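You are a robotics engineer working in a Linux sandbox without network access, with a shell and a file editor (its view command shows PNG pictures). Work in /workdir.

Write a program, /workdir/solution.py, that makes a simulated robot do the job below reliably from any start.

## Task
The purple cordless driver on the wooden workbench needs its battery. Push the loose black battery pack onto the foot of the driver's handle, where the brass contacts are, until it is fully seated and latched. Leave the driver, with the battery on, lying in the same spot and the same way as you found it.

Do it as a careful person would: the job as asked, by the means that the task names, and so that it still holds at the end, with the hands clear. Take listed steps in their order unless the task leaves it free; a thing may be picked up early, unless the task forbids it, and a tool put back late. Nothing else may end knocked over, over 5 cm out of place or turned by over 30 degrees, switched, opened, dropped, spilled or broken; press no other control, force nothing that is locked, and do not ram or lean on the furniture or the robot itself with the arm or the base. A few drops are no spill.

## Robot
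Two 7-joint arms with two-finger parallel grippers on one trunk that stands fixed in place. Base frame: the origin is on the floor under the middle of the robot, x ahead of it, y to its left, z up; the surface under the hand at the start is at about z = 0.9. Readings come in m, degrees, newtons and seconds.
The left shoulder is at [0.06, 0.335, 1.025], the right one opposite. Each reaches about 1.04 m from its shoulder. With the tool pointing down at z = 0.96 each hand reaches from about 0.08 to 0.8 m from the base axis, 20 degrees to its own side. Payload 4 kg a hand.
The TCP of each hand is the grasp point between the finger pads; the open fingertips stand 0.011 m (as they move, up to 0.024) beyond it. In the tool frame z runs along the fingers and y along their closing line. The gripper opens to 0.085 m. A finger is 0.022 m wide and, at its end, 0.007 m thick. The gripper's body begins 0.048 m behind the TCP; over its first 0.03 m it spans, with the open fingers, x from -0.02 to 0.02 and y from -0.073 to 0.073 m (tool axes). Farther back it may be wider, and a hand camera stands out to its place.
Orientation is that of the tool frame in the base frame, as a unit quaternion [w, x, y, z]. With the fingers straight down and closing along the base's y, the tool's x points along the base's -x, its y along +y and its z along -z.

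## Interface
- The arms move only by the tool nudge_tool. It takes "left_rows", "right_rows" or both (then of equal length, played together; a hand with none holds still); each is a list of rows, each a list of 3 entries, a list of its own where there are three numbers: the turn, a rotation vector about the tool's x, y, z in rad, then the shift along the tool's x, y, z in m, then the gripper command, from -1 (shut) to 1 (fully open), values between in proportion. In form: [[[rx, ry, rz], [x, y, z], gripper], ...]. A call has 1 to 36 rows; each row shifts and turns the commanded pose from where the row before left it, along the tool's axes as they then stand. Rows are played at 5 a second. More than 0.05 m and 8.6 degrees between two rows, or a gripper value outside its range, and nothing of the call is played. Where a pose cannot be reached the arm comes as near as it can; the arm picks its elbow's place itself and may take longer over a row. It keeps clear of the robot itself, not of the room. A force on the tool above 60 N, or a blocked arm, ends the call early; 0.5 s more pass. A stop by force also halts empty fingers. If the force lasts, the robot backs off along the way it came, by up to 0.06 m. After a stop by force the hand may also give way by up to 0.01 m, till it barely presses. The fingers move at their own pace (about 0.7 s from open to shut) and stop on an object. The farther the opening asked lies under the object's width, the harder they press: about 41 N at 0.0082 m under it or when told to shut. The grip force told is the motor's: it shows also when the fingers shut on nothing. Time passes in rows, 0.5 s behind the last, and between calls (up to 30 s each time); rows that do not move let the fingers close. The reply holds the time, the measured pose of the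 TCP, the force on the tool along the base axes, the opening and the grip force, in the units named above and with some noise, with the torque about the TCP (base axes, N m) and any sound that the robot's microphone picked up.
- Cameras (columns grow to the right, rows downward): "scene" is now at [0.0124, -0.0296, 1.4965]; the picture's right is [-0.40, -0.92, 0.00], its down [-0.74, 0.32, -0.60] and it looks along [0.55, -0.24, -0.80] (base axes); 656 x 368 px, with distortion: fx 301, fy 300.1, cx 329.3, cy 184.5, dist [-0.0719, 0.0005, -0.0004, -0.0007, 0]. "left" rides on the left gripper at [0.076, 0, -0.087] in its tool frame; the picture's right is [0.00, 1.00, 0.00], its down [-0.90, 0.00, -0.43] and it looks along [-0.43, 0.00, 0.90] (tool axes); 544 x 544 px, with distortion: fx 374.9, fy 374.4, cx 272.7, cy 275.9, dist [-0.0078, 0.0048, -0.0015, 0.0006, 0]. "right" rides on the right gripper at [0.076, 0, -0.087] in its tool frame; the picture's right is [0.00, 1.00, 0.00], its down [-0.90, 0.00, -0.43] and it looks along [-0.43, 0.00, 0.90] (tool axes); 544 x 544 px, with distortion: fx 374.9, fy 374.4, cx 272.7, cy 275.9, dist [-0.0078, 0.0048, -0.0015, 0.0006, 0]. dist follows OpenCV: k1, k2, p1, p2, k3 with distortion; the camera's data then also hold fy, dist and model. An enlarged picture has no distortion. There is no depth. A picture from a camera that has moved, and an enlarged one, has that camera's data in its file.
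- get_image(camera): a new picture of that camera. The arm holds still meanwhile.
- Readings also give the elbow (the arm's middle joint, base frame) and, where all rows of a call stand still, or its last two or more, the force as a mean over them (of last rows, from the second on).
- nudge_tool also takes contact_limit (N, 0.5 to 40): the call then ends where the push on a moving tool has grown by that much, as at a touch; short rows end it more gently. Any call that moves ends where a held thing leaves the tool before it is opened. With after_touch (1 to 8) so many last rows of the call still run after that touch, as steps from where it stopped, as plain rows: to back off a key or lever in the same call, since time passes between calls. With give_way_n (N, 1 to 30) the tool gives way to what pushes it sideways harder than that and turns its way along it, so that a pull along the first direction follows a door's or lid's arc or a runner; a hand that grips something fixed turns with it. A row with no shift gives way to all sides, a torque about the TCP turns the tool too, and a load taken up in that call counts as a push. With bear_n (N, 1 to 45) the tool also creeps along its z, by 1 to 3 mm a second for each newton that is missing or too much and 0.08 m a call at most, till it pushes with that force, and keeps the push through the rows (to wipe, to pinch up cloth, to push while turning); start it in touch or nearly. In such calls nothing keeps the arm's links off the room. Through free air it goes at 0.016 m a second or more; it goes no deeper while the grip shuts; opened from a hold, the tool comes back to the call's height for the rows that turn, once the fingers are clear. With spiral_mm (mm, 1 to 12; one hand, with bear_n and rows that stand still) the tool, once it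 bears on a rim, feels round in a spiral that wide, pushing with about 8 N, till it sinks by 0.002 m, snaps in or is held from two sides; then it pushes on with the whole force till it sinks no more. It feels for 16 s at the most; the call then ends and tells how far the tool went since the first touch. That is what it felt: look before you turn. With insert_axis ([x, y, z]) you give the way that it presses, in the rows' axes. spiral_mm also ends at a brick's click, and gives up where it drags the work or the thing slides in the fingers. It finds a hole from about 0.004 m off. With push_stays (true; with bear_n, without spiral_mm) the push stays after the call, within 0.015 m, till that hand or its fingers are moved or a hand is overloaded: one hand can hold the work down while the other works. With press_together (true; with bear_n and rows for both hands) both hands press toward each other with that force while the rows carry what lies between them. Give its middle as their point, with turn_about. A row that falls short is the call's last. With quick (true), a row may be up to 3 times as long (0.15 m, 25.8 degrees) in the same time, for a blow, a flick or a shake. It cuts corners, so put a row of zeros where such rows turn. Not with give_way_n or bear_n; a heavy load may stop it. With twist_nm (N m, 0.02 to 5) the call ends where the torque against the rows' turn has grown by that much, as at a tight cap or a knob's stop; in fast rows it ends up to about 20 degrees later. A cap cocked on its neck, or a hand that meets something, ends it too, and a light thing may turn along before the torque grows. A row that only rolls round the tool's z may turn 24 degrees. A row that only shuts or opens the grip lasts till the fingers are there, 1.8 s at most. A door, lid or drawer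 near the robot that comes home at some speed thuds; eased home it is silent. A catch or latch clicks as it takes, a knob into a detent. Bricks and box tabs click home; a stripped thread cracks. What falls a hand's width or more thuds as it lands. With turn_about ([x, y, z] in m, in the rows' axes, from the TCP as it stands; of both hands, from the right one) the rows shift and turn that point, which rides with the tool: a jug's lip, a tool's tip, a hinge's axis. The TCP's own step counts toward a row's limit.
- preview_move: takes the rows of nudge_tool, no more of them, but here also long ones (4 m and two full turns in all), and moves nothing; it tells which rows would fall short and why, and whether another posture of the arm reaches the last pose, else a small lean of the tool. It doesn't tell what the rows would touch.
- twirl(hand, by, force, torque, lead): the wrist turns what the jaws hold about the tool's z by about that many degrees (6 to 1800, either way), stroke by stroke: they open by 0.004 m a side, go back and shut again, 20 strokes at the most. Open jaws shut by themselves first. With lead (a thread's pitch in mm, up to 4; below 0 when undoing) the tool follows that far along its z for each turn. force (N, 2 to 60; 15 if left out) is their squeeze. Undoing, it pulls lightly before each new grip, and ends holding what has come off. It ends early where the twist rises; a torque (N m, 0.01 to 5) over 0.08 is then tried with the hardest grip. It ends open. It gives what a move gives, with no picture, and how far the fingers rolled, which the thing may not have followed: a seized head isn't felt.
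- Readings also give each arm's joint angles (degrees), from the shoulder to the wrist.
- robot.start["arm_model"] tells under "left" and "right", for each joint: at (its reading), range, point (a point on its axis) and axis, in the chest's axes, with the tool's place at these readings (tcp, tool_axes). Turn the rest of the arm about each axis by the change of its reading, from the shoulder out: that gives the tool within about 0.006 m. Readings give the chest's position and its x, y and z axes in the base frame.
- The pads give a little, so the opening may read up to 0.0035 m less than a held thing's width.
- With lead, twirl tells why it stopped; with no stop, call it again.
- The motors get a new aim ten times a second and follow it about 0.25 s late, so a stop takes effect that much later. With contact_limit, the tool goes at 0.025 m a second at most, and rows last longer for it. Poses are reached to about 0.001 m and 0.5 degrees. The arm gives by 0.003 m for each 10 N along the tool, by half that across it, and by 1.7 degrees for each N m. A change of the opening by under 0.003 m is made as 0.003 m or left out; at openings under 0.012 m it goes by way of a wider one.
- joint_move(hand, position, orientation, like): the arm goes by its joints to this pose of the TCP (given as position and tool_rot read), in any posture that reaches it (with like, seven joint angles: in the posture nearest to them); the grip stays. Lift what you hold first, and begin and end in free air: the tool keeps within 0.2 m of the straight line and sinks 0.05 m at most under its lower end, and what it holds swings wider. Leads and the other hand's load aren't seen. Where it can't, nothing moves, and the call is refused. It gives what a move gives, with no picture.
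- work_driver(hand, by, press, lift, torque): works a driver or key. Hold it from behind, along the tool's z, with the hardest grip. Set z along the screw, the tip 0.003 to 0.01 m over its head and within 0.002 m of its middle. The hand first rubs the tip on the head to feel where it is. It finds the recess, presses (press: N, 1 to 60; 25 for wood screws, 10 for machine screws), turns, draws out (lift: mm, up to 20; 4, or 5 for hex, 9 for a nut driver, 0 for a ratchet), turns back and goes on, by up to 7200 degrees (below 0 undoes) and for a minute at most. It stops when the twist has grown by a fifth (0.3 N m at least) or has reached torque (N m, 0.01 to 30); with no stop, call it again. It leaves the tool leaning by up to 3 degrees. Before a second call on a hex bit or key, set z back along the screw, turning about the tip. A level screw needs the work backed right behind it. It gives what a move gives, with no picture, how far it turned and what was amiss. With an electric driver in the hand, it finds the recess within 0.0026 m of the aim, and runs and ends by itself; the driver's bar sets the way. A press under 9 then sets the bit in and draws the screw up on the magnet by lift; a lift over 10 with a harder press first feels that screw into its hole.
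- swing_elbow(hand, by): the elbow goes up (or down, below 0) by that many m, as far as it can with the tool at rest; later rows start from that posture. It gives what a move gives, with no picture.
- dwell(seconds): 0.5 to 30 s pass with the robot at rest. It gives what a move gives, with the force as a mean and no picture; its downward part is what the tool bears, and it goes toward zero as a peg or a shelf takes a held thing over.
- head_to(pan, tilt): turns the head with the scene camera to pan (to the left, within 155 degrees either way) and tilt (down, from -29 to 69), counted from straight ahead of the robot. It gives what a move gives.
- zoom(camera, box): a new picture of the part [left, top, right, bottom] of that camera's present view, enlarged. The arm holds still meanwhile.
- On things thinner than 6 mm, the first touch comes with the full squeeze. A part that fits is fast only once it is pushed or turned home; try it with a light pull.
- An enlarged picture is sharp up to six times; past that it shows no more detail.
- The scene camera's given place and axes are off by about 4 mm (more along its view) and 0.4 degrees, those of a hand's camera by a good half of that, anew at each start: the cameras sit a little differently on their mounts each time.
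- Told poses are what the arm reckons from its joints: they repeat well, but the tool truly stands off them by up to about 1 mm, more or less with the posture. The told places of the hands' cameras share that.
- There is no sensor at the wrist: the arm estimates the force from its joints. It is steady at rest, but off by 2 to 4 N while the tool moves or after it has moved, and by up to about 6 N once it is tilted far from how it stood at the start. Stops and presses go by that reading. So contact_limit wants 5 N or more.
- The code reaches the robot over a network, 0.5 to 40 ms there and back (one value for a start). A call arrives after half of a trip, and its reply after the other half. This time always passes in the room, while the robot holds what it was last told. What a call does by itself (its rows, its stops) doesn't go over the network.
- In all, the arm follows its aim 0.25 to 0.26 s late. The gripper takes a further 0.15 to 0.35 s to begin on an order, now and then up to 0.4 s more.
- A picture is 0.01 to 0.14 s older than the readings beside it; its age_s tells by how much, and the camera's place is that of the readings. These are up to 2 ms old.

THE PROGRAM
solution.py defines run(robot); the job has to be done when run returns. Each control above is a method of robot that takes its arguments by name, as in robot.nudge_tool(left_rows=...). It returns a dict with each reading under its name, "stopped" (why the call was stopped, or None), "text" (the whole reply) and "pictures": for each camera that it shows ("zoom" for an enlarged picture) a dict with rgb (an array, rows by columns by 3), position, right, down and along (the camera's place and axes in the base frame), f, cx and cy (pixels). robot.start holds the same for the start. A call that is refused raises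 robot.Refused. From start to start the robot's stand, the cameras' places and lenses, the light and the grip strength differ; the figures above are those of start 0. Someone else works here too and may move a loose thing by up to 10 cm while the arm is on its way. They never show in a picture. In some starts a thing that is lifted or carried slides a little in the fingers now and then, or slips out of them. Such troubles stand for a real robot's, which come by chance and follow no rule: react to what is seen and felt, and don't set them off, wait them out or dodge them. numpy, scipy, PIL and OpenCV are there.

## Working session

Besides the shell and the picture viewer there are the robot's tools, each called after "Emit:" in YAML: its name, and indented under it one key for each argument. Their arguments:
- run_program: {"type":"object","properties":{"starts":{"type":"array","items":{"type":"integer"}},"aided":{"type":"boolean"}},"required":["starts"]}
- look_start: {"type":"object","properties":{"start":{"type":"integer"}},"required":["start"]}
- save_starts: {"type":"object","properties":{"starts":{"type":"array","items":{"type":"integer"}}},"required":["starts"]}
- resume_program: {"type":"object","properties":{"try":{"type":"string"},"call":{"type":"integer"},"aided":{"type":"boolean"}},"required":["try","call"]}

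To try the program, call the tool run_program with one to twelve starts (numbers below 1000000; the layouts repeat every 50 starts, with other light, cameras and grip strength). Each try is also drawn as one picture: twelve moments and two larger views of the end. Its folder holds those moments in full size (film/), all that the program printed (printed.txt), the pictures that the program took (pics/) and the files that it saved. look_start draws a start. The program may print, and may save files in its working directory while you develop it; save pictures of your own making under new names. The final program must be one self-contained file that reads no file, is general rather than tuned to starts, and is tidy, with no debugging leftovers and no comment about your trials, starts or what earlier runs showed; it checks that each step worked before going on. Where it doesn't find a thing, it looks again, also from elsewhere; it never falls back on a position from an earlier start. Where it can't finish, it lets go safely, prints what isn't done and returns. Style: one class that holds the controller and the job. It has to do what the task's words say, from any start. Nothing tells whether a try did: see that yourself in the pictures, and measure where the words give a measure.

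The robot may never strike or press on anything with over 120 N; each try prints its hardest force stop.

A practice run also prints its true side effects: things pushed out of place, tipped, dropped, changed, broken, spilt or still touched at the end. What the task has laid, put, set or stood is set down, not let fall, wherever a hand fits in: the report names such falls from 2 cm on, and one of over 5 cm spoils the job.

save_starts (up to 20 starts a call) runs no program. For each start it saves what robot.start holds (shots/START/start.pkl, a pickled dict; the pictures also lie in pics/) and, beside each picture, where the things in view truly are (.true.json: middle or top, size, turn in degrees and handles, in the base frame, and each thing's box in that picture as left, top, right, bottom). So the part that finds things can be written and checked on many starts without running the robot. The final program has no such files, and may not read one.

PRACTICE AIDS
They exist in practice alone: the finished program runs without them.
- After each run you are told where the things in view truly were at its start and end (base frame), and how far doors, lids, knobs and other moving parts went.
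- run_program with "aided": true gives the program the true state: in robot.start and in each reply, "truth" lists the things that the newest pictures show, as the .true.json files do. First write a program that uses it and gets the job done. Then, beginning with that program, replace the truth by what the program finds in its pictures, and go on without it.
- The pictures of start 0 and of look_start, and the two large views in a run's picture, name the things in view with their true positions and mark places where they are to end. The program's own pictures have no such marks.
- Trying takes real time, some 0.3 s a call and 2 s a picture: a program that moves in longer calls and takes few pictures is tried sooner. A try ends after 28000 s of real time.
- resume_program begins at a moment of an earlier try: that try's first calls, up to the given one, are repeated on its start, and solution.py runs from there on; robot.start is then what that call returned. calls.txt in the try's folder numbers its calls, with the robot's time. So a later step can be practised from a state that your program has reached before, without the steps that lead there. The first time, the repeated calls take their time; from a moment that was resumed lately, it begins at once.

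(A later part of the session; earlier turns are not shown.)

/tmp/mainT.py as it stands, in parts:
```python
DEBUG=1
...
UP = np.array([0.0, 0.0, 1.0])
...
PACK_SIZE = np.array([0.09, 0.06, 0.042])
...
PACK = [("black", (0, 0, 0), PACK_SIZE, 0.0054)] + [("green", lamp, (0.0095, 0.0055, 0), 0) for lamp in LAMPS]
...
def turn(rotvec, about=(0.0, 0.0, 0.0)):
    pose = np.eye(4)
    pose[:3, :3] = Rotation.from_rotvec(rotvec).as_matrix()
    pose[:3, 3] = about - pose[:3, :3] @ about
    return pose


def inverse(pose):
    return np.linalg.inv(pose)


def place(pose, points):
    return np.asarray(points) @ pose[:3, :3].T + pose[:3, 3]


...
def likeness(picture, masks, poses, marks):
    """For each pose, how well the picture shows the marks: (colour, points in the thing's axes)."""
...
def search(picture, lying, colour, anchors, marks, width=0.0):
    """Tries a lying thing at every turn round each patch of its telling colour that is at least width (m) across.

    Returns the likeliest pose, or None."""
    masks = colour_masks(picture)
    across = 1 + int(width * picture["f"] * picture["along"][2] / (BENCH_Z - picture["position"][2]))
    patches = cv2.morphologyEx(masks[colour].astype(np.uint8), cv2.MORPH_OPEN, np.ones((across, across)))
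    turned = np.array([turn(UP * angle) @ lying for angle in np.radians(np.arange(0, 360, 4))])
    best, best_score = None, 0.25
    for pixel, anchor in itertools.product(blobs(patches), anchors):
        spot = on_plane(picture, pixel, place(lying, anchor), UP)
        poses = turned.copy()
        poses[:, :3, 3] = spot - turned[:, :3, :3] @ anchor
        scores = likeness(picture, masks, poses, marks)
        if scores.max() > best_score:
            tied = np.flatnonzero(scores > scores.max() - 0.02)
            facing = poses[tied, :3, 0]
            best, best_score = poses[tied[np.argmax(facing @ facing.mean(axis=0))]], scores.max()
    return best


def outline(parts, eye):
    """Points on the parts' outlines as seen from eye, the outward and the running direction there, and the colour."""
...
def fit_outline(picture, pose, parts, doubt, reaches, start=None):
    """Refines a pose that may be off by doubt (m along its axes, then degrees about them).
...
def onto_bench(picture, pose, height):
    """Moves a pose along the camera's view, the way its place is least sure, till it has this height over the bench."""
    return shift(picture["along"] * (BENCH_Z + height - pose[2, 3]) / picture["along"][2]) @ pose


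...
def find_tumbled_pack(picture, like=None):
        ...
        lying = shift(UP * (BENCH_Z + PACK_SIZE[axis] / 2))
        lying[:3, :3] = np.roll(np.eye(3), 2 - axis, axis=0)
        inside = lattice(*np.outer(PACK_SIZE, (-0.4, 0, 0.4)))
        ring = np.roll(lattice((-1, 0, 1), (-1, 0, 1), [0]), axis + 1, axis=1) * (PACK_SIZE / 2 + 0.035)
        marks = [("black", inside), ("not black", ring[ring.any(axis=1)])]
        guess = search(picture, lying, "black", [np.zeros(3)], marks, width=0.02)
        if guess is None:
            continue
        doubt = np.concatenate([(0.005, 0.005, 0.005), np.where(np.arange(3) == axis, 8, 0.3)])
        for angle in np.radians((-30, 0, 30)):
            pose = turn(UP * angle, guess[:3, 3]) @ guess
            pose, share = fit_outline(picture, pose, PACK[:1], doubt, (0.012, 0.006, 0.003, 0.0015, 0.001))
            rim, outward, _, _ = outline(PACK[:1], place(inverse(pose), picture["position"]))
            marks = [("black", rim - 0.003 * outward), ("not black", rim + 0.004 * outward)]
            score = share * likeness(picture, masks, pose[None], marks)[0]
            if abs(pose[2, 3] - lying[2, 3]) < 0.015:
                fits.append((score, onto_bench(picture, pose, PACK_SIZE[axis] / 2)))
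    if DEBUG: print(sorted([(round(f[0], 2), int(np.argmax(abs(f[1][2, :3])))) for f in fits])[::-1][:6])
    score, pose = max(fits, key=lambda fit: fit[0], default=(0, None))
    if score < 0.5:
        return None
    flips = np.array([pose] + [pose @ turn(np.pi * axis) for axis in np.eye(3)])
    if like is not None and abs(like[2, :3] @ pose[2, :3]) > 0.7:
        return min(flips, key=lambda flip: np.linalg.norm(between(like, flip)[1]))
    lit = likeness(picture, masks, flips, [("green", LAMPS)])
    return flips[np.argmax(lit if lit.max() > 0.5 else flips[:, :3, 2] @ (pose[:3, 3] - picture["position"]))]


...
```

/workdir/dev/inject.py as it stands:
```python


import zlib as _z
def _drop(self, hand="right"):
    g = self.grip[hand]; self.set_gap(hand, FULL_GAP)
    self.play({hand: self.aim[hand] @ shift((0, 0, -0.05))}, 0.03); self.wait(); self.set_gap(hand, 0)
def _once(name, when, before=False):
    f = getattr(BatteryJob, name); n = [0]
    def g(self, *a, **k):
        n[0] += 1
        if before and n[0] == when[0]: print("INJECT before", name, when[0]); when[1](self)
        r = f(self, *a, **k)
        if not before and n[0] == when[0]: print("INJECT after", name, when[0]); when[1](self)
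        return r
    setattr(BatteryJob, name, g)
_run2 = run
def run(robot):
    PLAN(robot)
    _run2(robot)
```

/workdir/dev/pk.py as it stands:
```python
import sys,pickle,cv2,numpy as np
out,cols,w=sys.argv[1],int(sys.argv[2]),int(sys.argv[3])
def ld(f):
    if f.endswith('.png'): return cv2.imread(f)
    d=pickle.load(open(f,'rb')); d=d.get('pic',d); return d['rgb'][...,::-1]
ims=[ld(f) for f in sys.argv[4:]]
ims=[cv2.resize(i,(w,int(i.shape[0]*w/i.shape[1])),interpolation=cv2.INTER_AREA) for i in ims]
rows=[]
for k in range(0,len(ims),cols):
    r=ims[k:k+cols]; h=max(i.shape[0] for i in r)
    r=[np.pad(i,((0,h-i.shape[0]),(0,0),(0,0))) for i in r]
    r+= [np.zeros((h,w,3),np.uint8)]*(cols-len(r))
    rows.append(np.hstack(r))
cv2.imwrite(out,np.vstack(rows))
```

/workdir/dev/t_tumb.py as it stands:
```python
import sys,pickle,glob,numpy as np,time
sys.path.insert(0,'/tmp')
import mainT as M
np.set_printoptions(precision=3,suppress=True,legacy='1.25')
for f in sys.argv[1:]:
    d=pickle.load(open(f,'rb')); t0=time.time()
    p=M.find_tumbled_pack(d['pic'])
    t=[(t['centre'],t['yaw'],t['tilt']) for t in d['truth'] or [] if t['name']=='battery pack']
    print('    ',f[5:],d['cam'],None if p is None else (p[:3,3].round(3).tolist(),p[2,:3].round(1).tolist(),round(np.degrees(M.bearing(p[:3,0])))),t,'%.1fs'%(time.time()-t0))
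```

View /tmp/a.png

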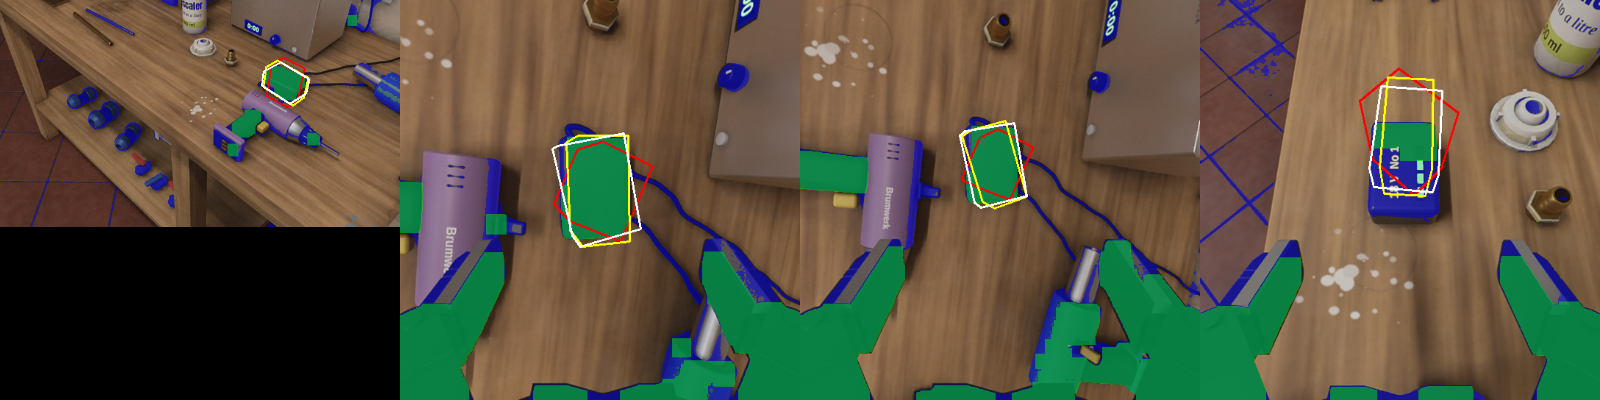

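```bash
cd /workdir && python - <<'E'
s=open('/tmp/mainT.py').read()
def rep(a,b):
    global s
    assert s.count(a)==1,(s.count(a),a)
    s=s.replace(a,b)
rep('''        doubt = np.concatenate([(0.005, 0.005, 0.005), np.where(np.arange(3) == axis, 8, 0.3)])
        for angle in np.radians((-30, 0, 30)):
            pose = turn(UP * angle, guess[:3, 3]) @ guess
            pose, share = fit_outline(picture, pose, PACK[:1], doubt, (0.012, 0.006, 0.003, 0.0015, 0.001))
            rim, outward, _, _ = outline(PACK[:1], place(inverse(pose), picture["position"]))
            marks = [("black", rim - 0.003 * outward), ("not black", rim + 0.004 * outward)]
            score = share * likeness(picture, masks, pose[None], marks)[0]
            if abs(pose[2, 3] - lying[2, 3]) < 0.015:
                fits.append((score, onto_bench(picture, pose, PACK_SIZE[axis] / 2)))
''','''        upright = np.arange(3) == axis
        doubt = np.concatenate([np.where(upright, 0.0005, 0.01), np.where(upright, 15, 0.2)])
        for angle in np.radians((-30, -15, 0, 15, 30)):
            pose, _ = fit_outline(picture, turn(UP * angle, guess[:3, 3]) @ guess, PACK[:1], doubt, (0.01, 0.005, 0.003))
            rim, outward, _, _ = outline(PACK[:1], place(inverse(pose), picture["position"]))
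            marks = [("black", rim - 0.002 * outward), ("not black", rim + 0.003 * outward)]
            fits.append((likeness(picture, masks, pose[None], marks)[0], pose))
''')
rep('''    patches = cv2.morphologyEx(masks[colour].astype(np.uint8), cv2.MORPH_OPEN, np.ones((across, across)))
''','''    patches = cv2.morphologyEx(masks[colour].astype(np.uint8), cv2.MORPH_CLOSE, np.ones((1 + across // 3,) * 2))
    patches = cv2.morphologyEx(patches, cv2.MORPH_OPEN, np.ones((across, across)))
''')
open('/tmp/mainT.py','w').write(s)
E
python dev/t_tumb.py runs/034_start3/z0{45,49,53,57,61,65,69,74,77}.pkl runs/034_start3/z1{13,16}.pkl runs/029_start3/z0{48,52,56,60,64,68}.pkl runs/034_start0/z0{10,14,17}.pkl 2>&1 | cut -c1-220
```

```text
[(0.74, 2), (0.73, 2), (0.6, 2), (0.54, 1), (0.53, 1), (0.53, 1)]
     034_start3/z045.pkl scene ([0.785, -0.201, 0.922], [0.0, 0.0, -1.0], 52) [] 0.7s
[(0.73, 2), (0.73, 2), (0.72, 2), (0.54, 2), (0.52, 1), (0.5, 1)]
     034_start3/z049.pkl scene ([0.785, -0.201, 0.922], [0.0, 0.0, -1.0], 52) [] 0.6s
[(0.74, 2), (0.74, 2), (0.74, 2), (0.6, 1), (0.6, 1), (0.6, 1)]
     034_start3/z053.pkl scene ([0.789, -0.2, 0.922], [0.0, 0.0, -1.0], 52) [] 0.6s
[(0.42, 2), (0.4, 2), (0.4, 1), (0.4, 0), (0.38, 0), (0.38, 0)]
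     034_start3/z057.pkl scene None [] 0.6s
[(0.4, 0), (0.36, 0), (0.36, 0), (0.3, 0), (0.29, 0), (0.24, 2)]
     034_start3/z061.pkl scene None [] 0.6s
[(0.73, 2), (0.72, 2), (0.56, 2), (0.55, 1), (0.54, 1), (0.54, 1)]
     034_start3/z065.pkl scene ([0.784, -0.2, 0.921], [-0.0, -0.0, -1.0], -130) [] 0.7s
[(0.75, 2), (0.75, 2), (0.59, 2), (0.54, 1), (0.53, 1), (0.53, 1)]
     034_start3/z069.pkl scene ([0.785, -0.201, 0.922], [-0.0, -0.0, -1.0], -128) [] 0.7s
[(0.92, 2), (0.92, 2), (0.67, 2), (0.58, 2), (0.56, 1), (0.55, 1)]
     034_start3/z074.pkl right ([0.781, -0.197, 0.923], [0.0, -0.0, -1.0], -128) [([0.777, -0.196, 0.926], 53.0, 175)] 0.7s
[(0.9, 2), (0.9, 2), (0.62, 1), (0.62, 1), (0.61, 1), (0.59, 2)]
     034_start3/z077.pkl right ([0.781, -0.197, 0.922], [-0.0, 0.0, -1.0], 52) [([0.777, -0.196, 0.926], 53.0, 175)] 0.7s
[(0.87, 2), (0.87, 2), (0.71, 1), (0.69, 1), (0.69, 1), (0.56, 2)]
     034_start3/z113.pkl right ([0.78, -0.196, 0.923], [0.0, -0.0, -1.0], -128) [([0.777, -0.196, 0.926], 53.0, 175)] 0.7s
[(0.87, 2), (0.87, 2), (0.87, 2), (0.68, 1), (0.68, 1), (0.54, 2)]
     034_start3/z116.pkl right ([0.78, -0.196, 0.922], [-0.0, 0.0, -1.0], 52) [([0.777, -0.196, 0.926], 53.0, 175)] 0.7s
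[(0.8, 2), (0.65, 2), (0.59, 1), (0.57, 1), (0.57, 1), (0.57, 1)]
     029_start3/z048.pkl scene ([0.785, -0.204, 0.921], [0.0, 0.0, -1.0], 58) [] 0.7s
[(0.75, 2), (0.74, 2), (0.55, 1), (0.55, 1), (0.54, 1), (0.54, 1)]
     029_start3/z052.pkl scene ([0.788, -0.202, 0.921], [0.0, 0.0, -1.0], 57) [] 0.6s
[(0.43, 2), (0.4, 2), (0.4, 2), (0.4, 1), (0.4, 0), (0.38, 1)]
     029_start3/z056.pkl scene None [] 0.6s
[(0.42, 1), (0.38, 1), (0.37, 1), (0.36, 1), (0.35, 0), (0.34, 0)]
     029_start3/z060.pkl scene None [] 0.6s
[(0.75, 2), (0.59, 2), (0.57, 1), (0.56, 1), (0.55, 1), (0.55, 1)]
     029_start3/z064.pkl scene ([0.784, -0.203, 0.921], [0.0, 0.0, -1.0], 57) [] 0.7s
[(0.8, 2), (0.8, 2), (0.64, 1), (0.59, 2), (0.58, 1), (0.57, 1)]
     029_start3/z068.pkl scene ([0.786, -0.204, 0.921], [0.0, 0.0, -1.0], 58) [] 0.7s
[(0.78, 2), (0.75, 2), (0.74, 2), (0.74, 2), (0.74, 2), (0.61, 1)]
     034_start0/z010.pkl scene ([0.817, 0.114, 0.921], [0.0, 0.0, 1.0], 45) [] 0.6s
[(0.83, 2), (0.8, 2), (0.79, 2), (0.49, 0), (0.48, 1), (0.45, 0)]
     034_start0/z014.pkl right ([0.815, 0.11, 0.921], [-0.0, 0.0, 1.0], 45) [([0.813, 0.106, 0.921], 45.0, 0)] 0.8s
[(0.8, 2), (0.8, 2), (0.79, 2), (0.49, 0), (0.43, 0), (0.43, 0)]
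     034_start0/z017.pkl right ([0.814, 0.108, 0.922], [0.0, -0.0, 1.0], 45) [([0.813, 0.106, 0.921], 45.0, 0)] 0.7s
```

```bash
cd /workdir && python - <<'E'
s=open('/tmp/mainT.py').read()
s=s.replace('DEBUG=1\n','',1)
s='\n'.join(l for l in s.split('\n') if 'if DEBUG' not in l)
assert s.count('if score < 0.5:')==1
s=s.replace('if score < 0.5:','if score < 0.6:')
open('dev/main.py','w').write(s)
E
cat dev/main.py dev/wrap.py dev/inject.py dev/e0.py dev/e1.py > solution.py && python -c "import ast;ast.parse(open('solution.py').read())"
```

```text
(no output)
```

Emit:
run_program:
  starts: [3,6,7,8,9,10,11]
  aided: true

```text
start 3: the program ran to its end; ended at 332 s after 299 calls; force stops 0; side effects: none; picture: runs/035_start3/film.png
truly, at the start (base frame, m): cordless driver middle [0.592, -0.15, 0.928], turned -135.0 degrees; driver trigger middle [0.626, -0.13, 0.928], slid to -0.0 (shut 0.0, open 0.007); weathered deck board middle [0.339, -0.438, 0.911], turned -137.0 degrees; battery pack middle [0.813, 0.035, 0.921], turned 45.0 degrees; paint brush middle [0.46, -0.474, 0.908], turned 49.0 degrees; direction switch middle [0.701, -0.178, 0.934], turned to 0.0 degrees (shut 0.0, open 56.0)
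truly, at the end (base frame, m): cordless driver middle [0.592, -0.15, 0.928], turned -135.0 degrees; battery pack middle [0.519, -0.194, 0.945], turned 129.0 degrees; driver trigger middle [0.626, -0.129, 0.928], slid to -0.0 (shut 0.0, open 0.007); direction switch middle [0.7, -0.177, 0.922], turned to 55.9 degrees (shut 0.0, open 56.0); heat gun switch middle [0.724, -0.457, 0.981], turned to -0.0 degrees (shut 0.0, open 56.0); paint brush middle [0.46, -0.474, 0.908], turned 49.0 degrees; weathered deck board middle [0.339, -0.438, 0.911], turned -137.0 degrees
truly, parts that move: driver trigger slides from 0 (shut) to 7 (open) mm: -0 at the start, -0 to -0 on the way, -0 at the end; direction switch turns from 0 (shut) to 56 (open) degrees: 0 at the start, 0 to 55.9 on the way, 55.9 at the end; word dial turns from 0 (shut) to 140 (open) degrees: 0 at the start, 0 to 0 on the way, 0 at the end; heat gun switch turns from 0 (shut) to 56 (open) degrees: -0 at the start, -0 to -0 on the way, -0 at the end; print key slides from 0 (shut) to 4 (open) mm: -0 at the start, -0 to -0 on the way, -0 at the end; ultrasonic bath timer knob turns from 0 (shut) to 270 (open) degrees: 0 at the start, 0 to 0 on the way, 0 at the end; ultrasonic bath power button slides from 0 (shut) to 2 (open) mm: -0 at the start, -0 to -0 on the way, -0 at the end; returns drawer slides from 0 (shut) to 115 (open) mm: 0 at the start, 0 to 0 on the way, 0 at the end
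INJECT after swing 3
Letting go, because the pack does not sit right in the hand
Letting go, because the right hand did not get where it should (None)
While letting go: the right hand did not get where it should (None)
Letting go, because the right camera lost sight of what the hand was to take
Letting go, because the right camera lost sight of what the hand was to take
Letting go, because the right camera lost sight of what the hand was to take
Not done: the pack is not latched.

start 6: the program ran to its end; ended at 218 s after 146 calls; force stops 0; side effects: none; picture: runs/035_start6/film.png
truly, at the start (base frame, m): cordless driver middle [0.663, -0.079, 0.928], turned -135.0 degrees; weathered deck board middle [0.41, -0.368, 0.911], turned -137.0 degrees; driver trigger middle [0.697, -0.059, 0.928], slid to -0.0 (shut 0.0, open 0.007); paint brush middle [0.53, -0.403, 0.908], turned 49.0 degrees; direction switch middle [0.771, -0.107, 0.934], turned to 0.0 degrees (shut 0.0, open 56.0)
truly, at the end (base frame, m): cordless driver middle [0.66, -0.084, 0.929], turned -135.0 degrees; battery pack middle [0.626, 0.034, 0.931], turned 45.0 degrees; driver trigger middle [0.694, -0.064, 0.929], slid to -0.0 (shut 0.0, open 0.007); direction switch middle [0.769, -0.111, 0.933], turned to 0.1 degrees (shut 0.0, open 56.0); paint brush middle [0.53, -0.403, 0.908], turned 49.0 degrees; heat gun middle [0.842, -0.414, 0.935], turned 35.0 degrees; weathered deck board middle [0.41, -0.368, 0.911], turned -137.0 degrees; scaled hose barb middle [0.955, -0.007, 0.922], turned 45.0 degrees; heat gun cord middle [0.913, -0.326, 0.91]; ultrasonic bath power button middle [0.988, -0.174, 0.926], slid to -0.0 (shut 0.0, open 0.002); scaled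 return nozzle middle [1.025, 0.064, 0.914], turned 45.0 degrees; ultrasonic bath timer knob middle [1.027, -0.127, 0.932], turned to 0.0 degrees (shut 0.0, open 270.0)
truly, parts that move: driver trigger slides from 0 (shut) to 7 (open) mm: -0 at the start, -0 to -0 on the way, -0 at the end; direction switch turns from 0 (shut) to 56 (open) degrees: 0 at the start, 0 to 0.1 on the way, 0.1 at the end; print key slides from 0 (shut) to 4 (open) mm: -0 at the start, -0 to -0 on the way, -0 at the end; word dial turns from 0 (shut) to 140 (open) degrees: 0 at the start, 0 to 0 on the way, 0 at the end; heat gun switch turns from 0 (shut) to 56 (open) degrees: -0 at the start, -0 to -0 on the way, -0 at the end; ultrasonic bath timer knob turns from 0 (shut) to 270 (open) degrees: 0 at the start, 0 to 0 on the way, 0 at the end; ultrasonic bath power button slides from 0 (shut) to 2 (open) mm: -0 at the start, -0 to -0 on the way, -0 at the end
INJECT after present_foot 1
Letting go, because the foot is not to be seen
PRESS snap [28.5, 30.7]
Done: the pack is latched and the driver lies as it was found.

start 7: the program ran to its end; ended at 139 s after 117 calls; force stops 0; side effects: none; picture: runs/035_start7/film.png
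truly, at the start (base frame, m): cordless driver middle [0.663, -0.15, 0.928], turned -135.0 degrees; weathered deck board middle [0.41, -0.438, 0.911], turned -137.0 degrees; driver trigger middle [0.697, -0.13, 0.928], slid to -0.0 (shut 0.0, open 0.007); paint brush middle [0.53, -0.474, 0.908], turned 49.0 degrees; direction switch middle [0.771, -0.178, 0.934], turned to 0.0 degrees (shut 0.0, open 56.0)
truly, at the end (base frame, m): cordless driver middle [0.662, -0.151, 0.929], turned -135.0 degrees; battery pack middle [0.628, -0.033, 0.931], turned 45.0 degrees; driver trigger middle [0.696, -0.13, 0.929], slid to -0.0 (shut 0.0, open 0.007); direction switch middle [0.771, -0.178, 0.933], turned to 0.1 degrees (shut 0.0, open 56.0); paint brush middle [0.53, -0.474, 0.908], turned 49.0 degrees; weathered deck board middle [0.41, -0.438, 0.911], turned -137.0 degrees; scaled hose barb middle [0.955, -0.078, 0.922], turned 45.0 degrees; heat gun middle [0.842, -0.485, 0.935], turned 35.0 degrees; heat gun cord middle [0.913, -0.397, 0.91]; scaled return nozzle middle [1.025, -0.007, 0.914], turned 45.0 degrees; ultrasonic bath power button middle [0.988, -0.245, 0.926], slid to -0.0 (shut 0.0, open 0.002); ultrasonic bath timer knob middle [1.027, -0.198, 0.932], turned to 0.0 degrees (shut 0.0, open 270.0)
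truly, parts that move: driver trigger slides from 0 (shut) to 7 (open) mm: -0 at the start, -0 to -0 on the way, -0 at the end; direction switch turns from 0 (shut) to 56 (open) degrees: 0 at the start, 0 to 0.1 on the way, 0.1 at the end; print key slides from 0 (shut) to 4 (open) mm: -0 at the start, -0 to -0 on the way, -0 at the end; word dial turns from 0 (shut) to 140 (open) degrees: 0 at the start, 0 to 0 on the way, 0 at the end; heat gun switch turns from 0 (shut) to 56 (open) degrees: -0 at the start, -0 to -0 on the way, -0 at the end; ultrasonic bath timer knob turns from 0 (shut) to 270 (open) degrees: 0 at the start, 0 to 0 on the way, 0 at the end; ultrasonic bath power button slides from 0 (shut) to 2 (open) mm: -0 at the start, -0 to -0 on the way, -0 at the end
INJECT bad foot (0.004, 0.003, 0)
PRESS NONE 44.2
NOT HOLDING
PRESS snap [27.3, 31.0]
Done: the pack is latched and the driver lies as it was found.

start 8: the program ran to its end; ended at 112 s after 85 calls; force stops 0; side effects: none; picture: runs/035_start8/film.png
truly, at the start (base frame, m): cordless driver middle [0.592, -0.15, 0.928], turned -135.0 degrees; weathered deck board middle [0.339, -0.438, 0.911], turned -137.0 degrees; driver trigger middle [0.626, -0.13, 0.928], slid to -0.0 (shut 0.0, open 0.007); paint brush middle [0.46, -0.474, 0.908], turned 49.0 degrees
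truly, at the end (base frame, m): cordless driver middle [0.59, -0.152, 0.929], turned -135.0 degrees; battery pack middle [0.556, -0.034, 0.93], turned 45.0 degrees; driver trigger middle [0.624, -0.132, 0.929], slid to -0.0 (shut 0.0, open 0.007); direction switch middle [0.699, -0.179, 0.933], turned to 0.1 degrees (shut 0.0, open 56.0); paint brush middle [0.46, -0.474, 0.908], turned 49.0 degrees; weathered deck board middle [0.339, -0.438, 0.911], turned -137.0 degrees; heat gun middle [0.771, -0.485, 0.935], turned 35.0 degrees; scaled hose barb middle [0.884, -0.078, 0.922], turned 45.0 degrees; heat gun cord middle [0.842, -0.397, 0.91]; scaled return nozzle middle [0.955, -0.007, 0.914], turned 45.0 degrees; ultrasonic bath power button middle [0.917, -0.245, 0.926], slid to -0.0 (shut 0.0, open 0.002); word dial middle [0.562, -0.711, 0.995], turned to 0.0 degrees (shut 0.0, open 140.0); ultrasonic bath timer knob middle [0.956, -0.198, 0.932], turned to 0.0 degrees (shut 0.0, open 270.0)
truly, parts that move: driver trigger slides from 0 (shut) to 7 (open) mm: -0 at the start, -0 to -0 on the way, -0 at the end; word dial turns from 0 (shut) to 140 (open) degrees: 0 at the start, 0 to 0 on the way, 0 at the end; print key slides from 0 (shut) to 4 (open) mm: -0 at the start, -0 to -0 on the way, -0 at the end; direction switch turns from 0 (shut) to 56 (open) degrees: 0 at the start, 0 to 0.1 on the way, 0.1 at the end; heat gun switch turns from 0 (shut) to 56 (open) degrees: -0 at the start, -0 to -0 on the way, -0 at the end; ultrasonic bath timer knob turns from 0 (shut) to 270 (open) degrees: 0 at the start, 0 to 0 on the way, 0 at the end; ultrasonic bath power button slides from 0 (shut) to 2 (open) mm: -0 at the start, -0 to -0 on the way, -0 at the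 end
SLID [ -4.3  -0.1 -22.1] [-0.6 11.2  0.1]
PRESS snap [32.9, 35.5]
INJECT after leave_foot 1
Done: the pack is latched and the driver lies as it was found.

start 9: the program ran to its end; ended at 334 s after 267 calls; force stops 0; side effects: none; picture: runs/035_start9/film.png
truly, at the start (base frame, m): cordless driver middle [0.627, -0.115, 0.928], turned -135.0 degrees; weathered deck board middle [0.375, -0.403, 0.911], turned -137.0 degrees; driver trigger middle [0.661, -0.094, 0.928], slid to -0.0 (shut 0.0, open 0.007); paint brush middle [0.495, -0.439, 0.908], turned 49.0 degrees
truly, at the end (base frame, m): cordless driver middle [0.626, -0.116, 0.928], turned -135.0 degrees; battery pack middle [0.562, -0.072, 0.93], turned 108.0 degrees; driver trigger middle [0.66, -0.096, 0.928], slid to -0.0 (shut 0.0, open 0.007); direction switch middle [0.734, -0.144, 0.934], turned to 0.1 degrees (shut 0.0, open 56.0); scaled hose barb middle [0.919, -0.043, 0.922], turned 45.0 degrees; paint brush middle [0.495, -0.439, 0.908], turned 49.0 degrees
truly, parts that move: driver trigger slides from 0 (shut) to 7 (open) mm: -0 at the start, -0 to -0 on the way, -0 at the end; word dial turns from 0 (shut) to 140 (open) degrees: 0 at the start, 0 to 0 on the way, 0 at the end; print key slides from 0 (shut) to 4 (open) mm: -0 at the start, -0 to -0 on the way, -0 at the end; heat gun switch turns from 0 (shut) to 56 (open) degrees: -0 at the start, -0 to -0 on the way, -0 at the end; direction switch turns from 0 (shut) to 56 (open) degrees: 0 at the start, 0 to 0.1 on the way, 0.1 at the end; ultrasonic bath timer knob turns from 0 (shut) to 270 (open) degrees: 0 at the start, 0 to 0 on the way, 0 at the end; ultrasonic bath power button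 slides from 0 (shut) to 2 (open) mm: -0 at the start, -0 to -0 on the way, -0 at the end
INJECT after line_up 1
PRESS NONE 24.2
NOT HOLDING
Letting go, because the pack does not sit right in the hand
Letting go, because the right camera lost sight of what the hand was to take
Letting go, because the right camera lost sight of what the hand was to take
Letting go, because the right camera lost sight of what the hand was to take
Letting go, because the right hand did not get where it should (None)
Not done: the pack is not latched.

start 10: the program ran to its end; ended at 120 s after 91 calls; force stops 0; side effects: none; picture: runs/035_start10/film.png
truly, at the start (base frame, m): cordless driver middle [0.592, -0.08, 0.928], turned -135.0 degrees; weathered deck board middle [0.339, -0.368, 0.911], turned -137.0 degrees; driver trigger middle [0.626, -0.059, 0.928], slid to -0.0 (shut 0.0, open 0.007); paint brush middle [0.46, -0.403, 0.908], turned 49.0 degrees; direction switch middle [0.701, -0.107, 0.934], turned to 0.0 degrees (shut 0.0, open 56.0); battery pack middle [0.813, 0.106, 0.921], turned 45.0 degrees
truly, at the end (base frame, m): cordless driver middle [0.591, -0.075, 0.928], turned -136.0 degrees; heat gun switch middle [0.724, -0.387, 0.981], turned to -0.0 degrees (shut 0.0, open 56.0); heat gun middle [0.771, -0.415, 0.935], turned 35.0 degrees; battery pack middle [0.712, -0.223, 0.921], turned 113.0 degrees; paint brush middle [0.46, -0.403, 0.908], turned 49.0 degrees; heat gun cord middle [0.842, -0.326, 0.91]; direction switch middle [0.7, -0.104, 0.934], turned to 0.0 degrees (shut 0.0, open 56.0); word dial middle [0.562, -0.64, 0.995], turned to 0.0 degrees (shut 0.0, open 140.0); tag printer middle [0.521, -0.635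, 0.948], turned -135.0 degrees; driver trigger middle [0.626, -0.055, 0.928], slid to -0.0 (shut 0.0, open 0.007); heat gun plug middle [0.946, -0.522, 1.04], turned -135.0 degrees; weathered deck board middle [0.339, -0.368, 0.911], turned -137.0 degrees; ultrasonic bath power button middle [0.917, -0.174, 0.926], slid to -0.0 (shut 0.0, open 0.002); tag printer cord middle [0.68, -0.702, 0.923]; tag printer plug middle [0.748, -0.72, 1.04], turned -135.0 degrees; ultrasonic bath timer knob middle [0.956, -0.127, 0.932], turned to 0.0 degrees (shut 0.0, open 270.0)
truly, parts that move: driver trigger slides from 0 (shut) to 7 (open) mm: -0 at the start, -0 to -0 on the way, -0 at the end; direction switch turns from 0 (shut) to 56 (open) degrees: 0 at the start, 0 to 0 on the way, 0 at the end; print key slides from 0 (shut) to 4 (open) mm: -0 at the start, -0 to -0 on the way, -0 at the end; word dial turns from 0 (shut) to 140 (open) degrees: 0 at the start, 0 to 0 on the way, 0 at the end; heat gun switch turns from 0 (shut) to 56 (open) degrees: -0 at the start, -0 to -0 on the way, -0 at the end; ultrasonic bath timer knob turns from 0 (shut) to 270 (open) degrees: 0 at the start, 0 to 0 on the way, 0 at the end; ultrasonic bath power button slides from 0 (shut) to 2 (open) mm: -0 at the start, -0 to -0 on the way, -0 at the end; odd bits drawer slides from 0 (shut) to 115 (open) mm: 0 at the start, 0 to 0 on the way, 0 at the end
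INJECT after swing 4
Letting go, because the pack does not sit right in the hand
Letting go, because the right hand did not get where it should (None)
Letting go, because the right hand did not get where it should (None)
Letting go, because the right hand did not get where it should (None)
Letting go, because the right hand did not get where it should (None)
Not done: the pack is not latched.

start 11: the program ran to its end; ended at 240 s after 160 calls; force stops 0; side effects: none; picture: runs/035_start11/film.png
truly, at the start (base frame, m): cordless driver middle [0.663, -0.08, 0.928], turned -135.0 degrees; weathered deck board middle [0.41, -0.368, 0.911], turned -137.0 degrees; driver trigger middle [0.697, -0.059, 0.928], slid to -0.0 (shut 0.0, open 0.007); paint brush middle [0.53, -0.403, 0.908], turned 49.0 degrees
truly, at the end (base frame, m): cordless driver middle [0.66, -0.083, 0.929], turned -134.0 degrees; battery pack middle [0.625, 0.034, 0.93], turned 46.0 degrees; driver trigger middle [0.694, -0.062, 0.929], slid to -0.0 (shut 0.0, open 0.007); direction switch middle [0.769, -0.109, 0.933], turned to 0.1 degrees (shut 0.0, open 56.0); paint brush middle [0.53, -0.403, 0.908], turned 49.0 degrees; heat gun middle [0.842, -0.415, 0.935], turned 35.0 degrees; weathered deck board middle [0.41, -0.368, 0.911], turned -137.0 degrees; heat gun cord middle [0.913, -0.326, 0.91]; scaled hose barb middle [0.955, -0.007, 0.922], turned 45.0 degrees; ultrasonic bath power button middle [0.988, -0.174, 0.926], slid to -0.0 (shut 0.0, open 0.002); scaled return nozzle middle [1.025, 0.063, 0.914], turned 45.0 degrees; ultrasonic bath timer knob middle [1.027, -0.127, 0.932], turned to 0.0 degrees (shut 0.0, open 270.0)
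truly, parts that move: driver trigger slides from 0 (shut) to 7 (open) mm: -0 at the start, -0 to -0 on the way, -0 at the end; print key slides from 0 (shut) to 4 (open) mm: -0 at the start, -0 to -0 on the way, -0 at the end; word dial turns from 0 (shut) to 140 (open) degrees: 0 at the start, 0 to 0 on the way, 0 at the end; heat gun switch turns from 0 (shut) to 56 (open) degrees: -0 at the start, -0 to -0 on the way, -0 at the end; direction switch turns from 0 (shut) to 56 (open) degrees: 0 at the start, 0 to 0.1 on the way, 0.1 at the end; ultrasonic bath timer knob turns from 0 (shut) to 270 (open) degrees: 0 at the start, 0 to 0 on the way, 0 at the end; ultrasonic bath power button slides from 0 (shut) to 2 (open) mm: -0 at the start, -0 to -0 on the way, -0 at the end; top tool chest drawer slides from 0 (shut) to 215 (open) mm: 0 at the start, 0 to 0 on the way, 0 at the end
INJECT after held_pack 2
Letting go, because the pack does not sit right in the hand
PRESS snap [24.2, 27.2]
Done: the pack is latched and the driver lies as it was found.
```

```bash
cd /workdir && grep -v '^      fit' runs/035_start8/log.txt | sed -n 14,50p | cut -c1-170; ls runs/035_start8/*.pkl | tr '\n' ' '; grep -h SLID runs/0[0-3]*/printed.txt | sort -u | wc -l
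```

```text
#18 24.2 r [0.7638, -0.0123, 0.9816] g85.1 F[0, 0, 1] q[10, 44, -13, 72, -26, 27, 48]  
#19 27.7 r [0.7992, 0.024, 0.931] g85.1 F[0, 0, 1] q[14, 53, -11, 63, -25, 26, 46]  
#20 29.6 r [0.7988, 0.0236, 0.9313] g60.1 F[0, 0, -1] q[14, 53, -11, 63, -25, 26, 46]  
  #22 zoom right [('cor', [0.592, -0.15, 0.928], -135.0, 90), ('bat', [0.812, 0.037, 0.921], 45.0, 0)]
    find_held_pack (array([0.8094, 0.0345, 0.9248]), 45.4)
    SLID [-1.8  1.5  3.8] [-0.7  0.2  0.3]
#23 32.1 r [0.8005, 0.0255, 1.0003] g60.1 F[1, -1, -4] q[15, 49, -8, 57, -23, 35, 41]  
#24 33.1 r [0.7993, 0.0265, 1.0207] g60.1 F[0, -1, -3] q[17, 48, -5, 56, -25, 38, 41]  
#25 36.6 r [0.6602, -0.1599, 1.0299] g60.1 F[0, 0, -5] q[-5, 22, -21, 117, 3, -17, 6]  
#26 41.2 r [0.62, -0.2006, 1.0346] g60.1 F[0, -1, -4] q[-40, 39, -36, 120, 72, -48, 62]  
#27 43.1 r [0.528, -0.2859, 1.03] g60.1 F[0, 0, -4] q[-58, 36, -31, 124, 97, -60, 52]  
  #29 zoom right [('cor', [0.592, -0.15, 0.928], -135.0, 90), ('bat', [0.558, -0.269, 1.02], 85.0, 72)]
    find_held_pack (array([ 0.5541, -0.2724,  1.0219]), 85.0)
    SLID [ -4.3  -0.1 -22.1] [-0.6 11.2  0.1]
#30 45.4 l [0.4202, 0.3799, 1.1501] g70.3 F[-3, 0, 0] q[-6, 7, 2, 80, 0, 93, 98]  
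#31 49.3 l [0.5705, -0.0433, 1.0662] g70.3 F[-2, 1, -2] q[31, 26, -4, 75, -4, 52, 12]  
  #33 zoom left [('cor', [0.592, -0.15, 0.928], -135.0, 90), ('bat', [0.558, -0.269, 1.02], 85.0, 72)]
    find_driver (array([ 0.5703, -0.0491,  0.928 ]), -135.1)
#34 54.1 l [0.5942, -0.0608, 0.9927] g70.3 F[-2, 0, 2] q[31, 33, -4, 77, -4, 43, 13]  
  #36 zoom left [('cor', [0.592, -0.15, 0.928], -135.0, 90), ('bat', [0.558, -0.269, 1.02], 85.0, 72)]
    find_driver (array([ 0.5699, -0.0488,  0.928 ]), -135.0)
#37 55.9 l [0.5941, -0.0607, 0.993] g70.3 F[-2, 0, 2] q[31, 33, -4, 77, -4, 43, 13]  
#38 59.2 l [0.6165, -0.0832, 0.9302] g70.3 F[-2, 0, 0] q[32, 40, -4, 76, -4, 37, 13]  
#39 60.7 l [0.6164, -0.083, 0.9307] g39.9 F[-1, 2, 1] q[32, 40, -4, 76, -4, 37, 13]  
#40 62.2 l [0.6194, -0.0864, 0.9538] g39.9 F[-2, -2, -3] q[36, 52, 0, 43, -1, 75, 9]  
#41 65.7 l [0.6195, -0.086, 0.9523] g39.9 F[-2, -1, -8] q[43, 56, 12, 36, -4, 83, -42]  
#42 66.6 l [0.6191, -0.0862, 0.9532] g39.9 F[-2, -1, -9] q[43, 56, 13, 36, -4, 83, -42]  
#43 67.7 r [0.5124, -0.2557, 0.9878] g60.1 F[2, -1, -4] q[-53, 47, -30, 120, 106, -63, 52]  
  #45 zoom right [('cor', [0.654, -0.151, 0.943], -84.0, 75), ('bat', [0.538, -0.233, 0.979], 96.0, 71)]
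    find_foot (array([ 0.5616, -0.1038,  0.9659]), -84.0)
#46 70.9 r [0.4939, -0.127, 0.9832] g60.1 F[0, -1, -3] q[-40, 50, -37, 133, 78, -54, 78]  
  #48 zoom right [('cor', [0.654, -0.151, 0.943], -84.0, 75), ('bat', [0.52, -0.104, 0.976], 96.0, 75)]
    find_held_pack (array([ 0.5176, -0.1082,  0.9767]), 96.6)
    SLID [ 0.3  0.  -0.2] [ 0.3 -0.5  0. ]
#49 73.5 r [0.5153, -0.1248, 0.9776] g60.1 F[1, 0, -3] q[-39, 51, -37, 129, 78, -54, 78]  
#50 74.2 r [0.5151, -0.1249, 0.9781] g60.1 F[1, 0, -3] q[-39, 51, -37, 130, 77, -54, 79]  
  #52 zoom right [('cor', [0.654, -0.151, 0.943], -84.0, 75), ('bat', [0.542, -0.102, 0.971], 95.0, 75)]
runs/035_start8/z006.pkl runs/035_start8/z010.pkl runs/035_start8/z014.pkl runs/035_start8/z017.pkl runs/035_start8/z022.pkl runs/035_start8/z029.pkl runs/035_start8/z033.pkl runs/035_start8/z036.pkl runs/035_start8/z045.pkl runs/035_start8/z048.pkl runs/035_start8/z052.pkl runs/035_start8/z085.pkl 34
```

```bash
cd /workdir && python dev/pk.py /tmp/a.png 4 380 runs/035_start8/z022.pkl runs/035_start8/z029.pkl runs/035_start8/z045.pkl runs/035_start8/z052.pkl && for r in runs/0{19,20,21,22,23,24,25,26,27,30,34,35}_*/printed.txt; do [ -f $r ] && grep -H SLID $r | sed 's#runs/##; s#/printed.txt##'; done 2>/dev/null | tr -s ' ' | head -40
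```

```text
022_start13:SLID [-0.6 0.3 -3.6] [ 0.6 1.1 -0.8]
022_start14:SLID [-0.4 3.2 1.1] [-0.7 0.5 0.4]
022_start14:SLID [-0.5 0.1 -3.6] [ 0.4 2.4 -0.6]
022_start14:SLID [ -1.3 -0.3 -14. ] [-0.5 1. 0.2]
022_start8:SLID [ 0.5 3.2 -6.1] [ 5.1 -1.5 2.4]
025_start11:SLID [ 1.2 4.8 -0.9] [-0.9 0.4 0.8]
025_start14:SLID [ 0.6 4.2 -1.7] [-0.6 0.1 0.3]
025_start15:SLID [ 1.3 1.4 -2.4] [-0.1 0.3 0.2]
025_start16:SLID [ 0.6 -4.4 -0.9] [-0.8 0.2 -0.3]
025_start16:SLID [-0.8 -0. -4.9] [ 0. 2.6 -0.2]
025_start8:SLID [-1.8 -2.8 3.6] [-0.9 0.3 0.2]
026_start19:SLID [-0.1 -4.3 -2. ] [-0.7 0.3 -0.2]
026_start20:SLID [ 0.4 3.9 -0. ] [-0.5 -0.1 -0.4]
026_start22:SLID [ 1.9 6. -2.9] [-0.9 0. 0.1]
026_start23:SLID [-1.9 -0.4 3.8] [-0.6 0.3 0.2]
026_start23:SLID [ -2.7 0.1 -12. ] [ 0.3 6. -0.3]
026_start23:SLID [ 0.5 0.1 -3. ] [0.1 0.1 0.1]
026_start24:SLID [-0.4 3.8 2.4] [-0.4 0.1 0.2]
026_start25:SLID [ 1.8 -0.3 -5.9] [-0.4 0.1 0.2]
026_start27:SLID [ 1.7 1.6 -4.8] [-0.2 0. 0.3]
026_start27:SLID [-0.9 -0.4 -7.4] [-0.2 4.7 -0.5]
026_start27:SLID [ 0.1 0.6 -3.7] [0.3 0.8 0.1]
026_start28:SLID [-0.8 -0.2 -4.1] [ 0.6 2.3 -0.4]
026_start29:SLID [-1.2 -3.3 2.2] [-0.6 0.2 -0.4]
027_start33:SLID [-1.3 -0.3 -6.4] [ 0.2 3.6 -0.4]
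030_start100:SLID [ 0. -0.6 -4.8] [-0.2 2. -0. ]
030_start457:SLID [-0.5 0.3 -9. ] [-0.3 4.2 -0.1]
030_start508:SLID [-1.1 0. -5.5] [ 0.3 1.2 -0.4]
035_start8:SLID [ -4.3 -0.1 -22.1] [-0.6 11.2 0.1]
```

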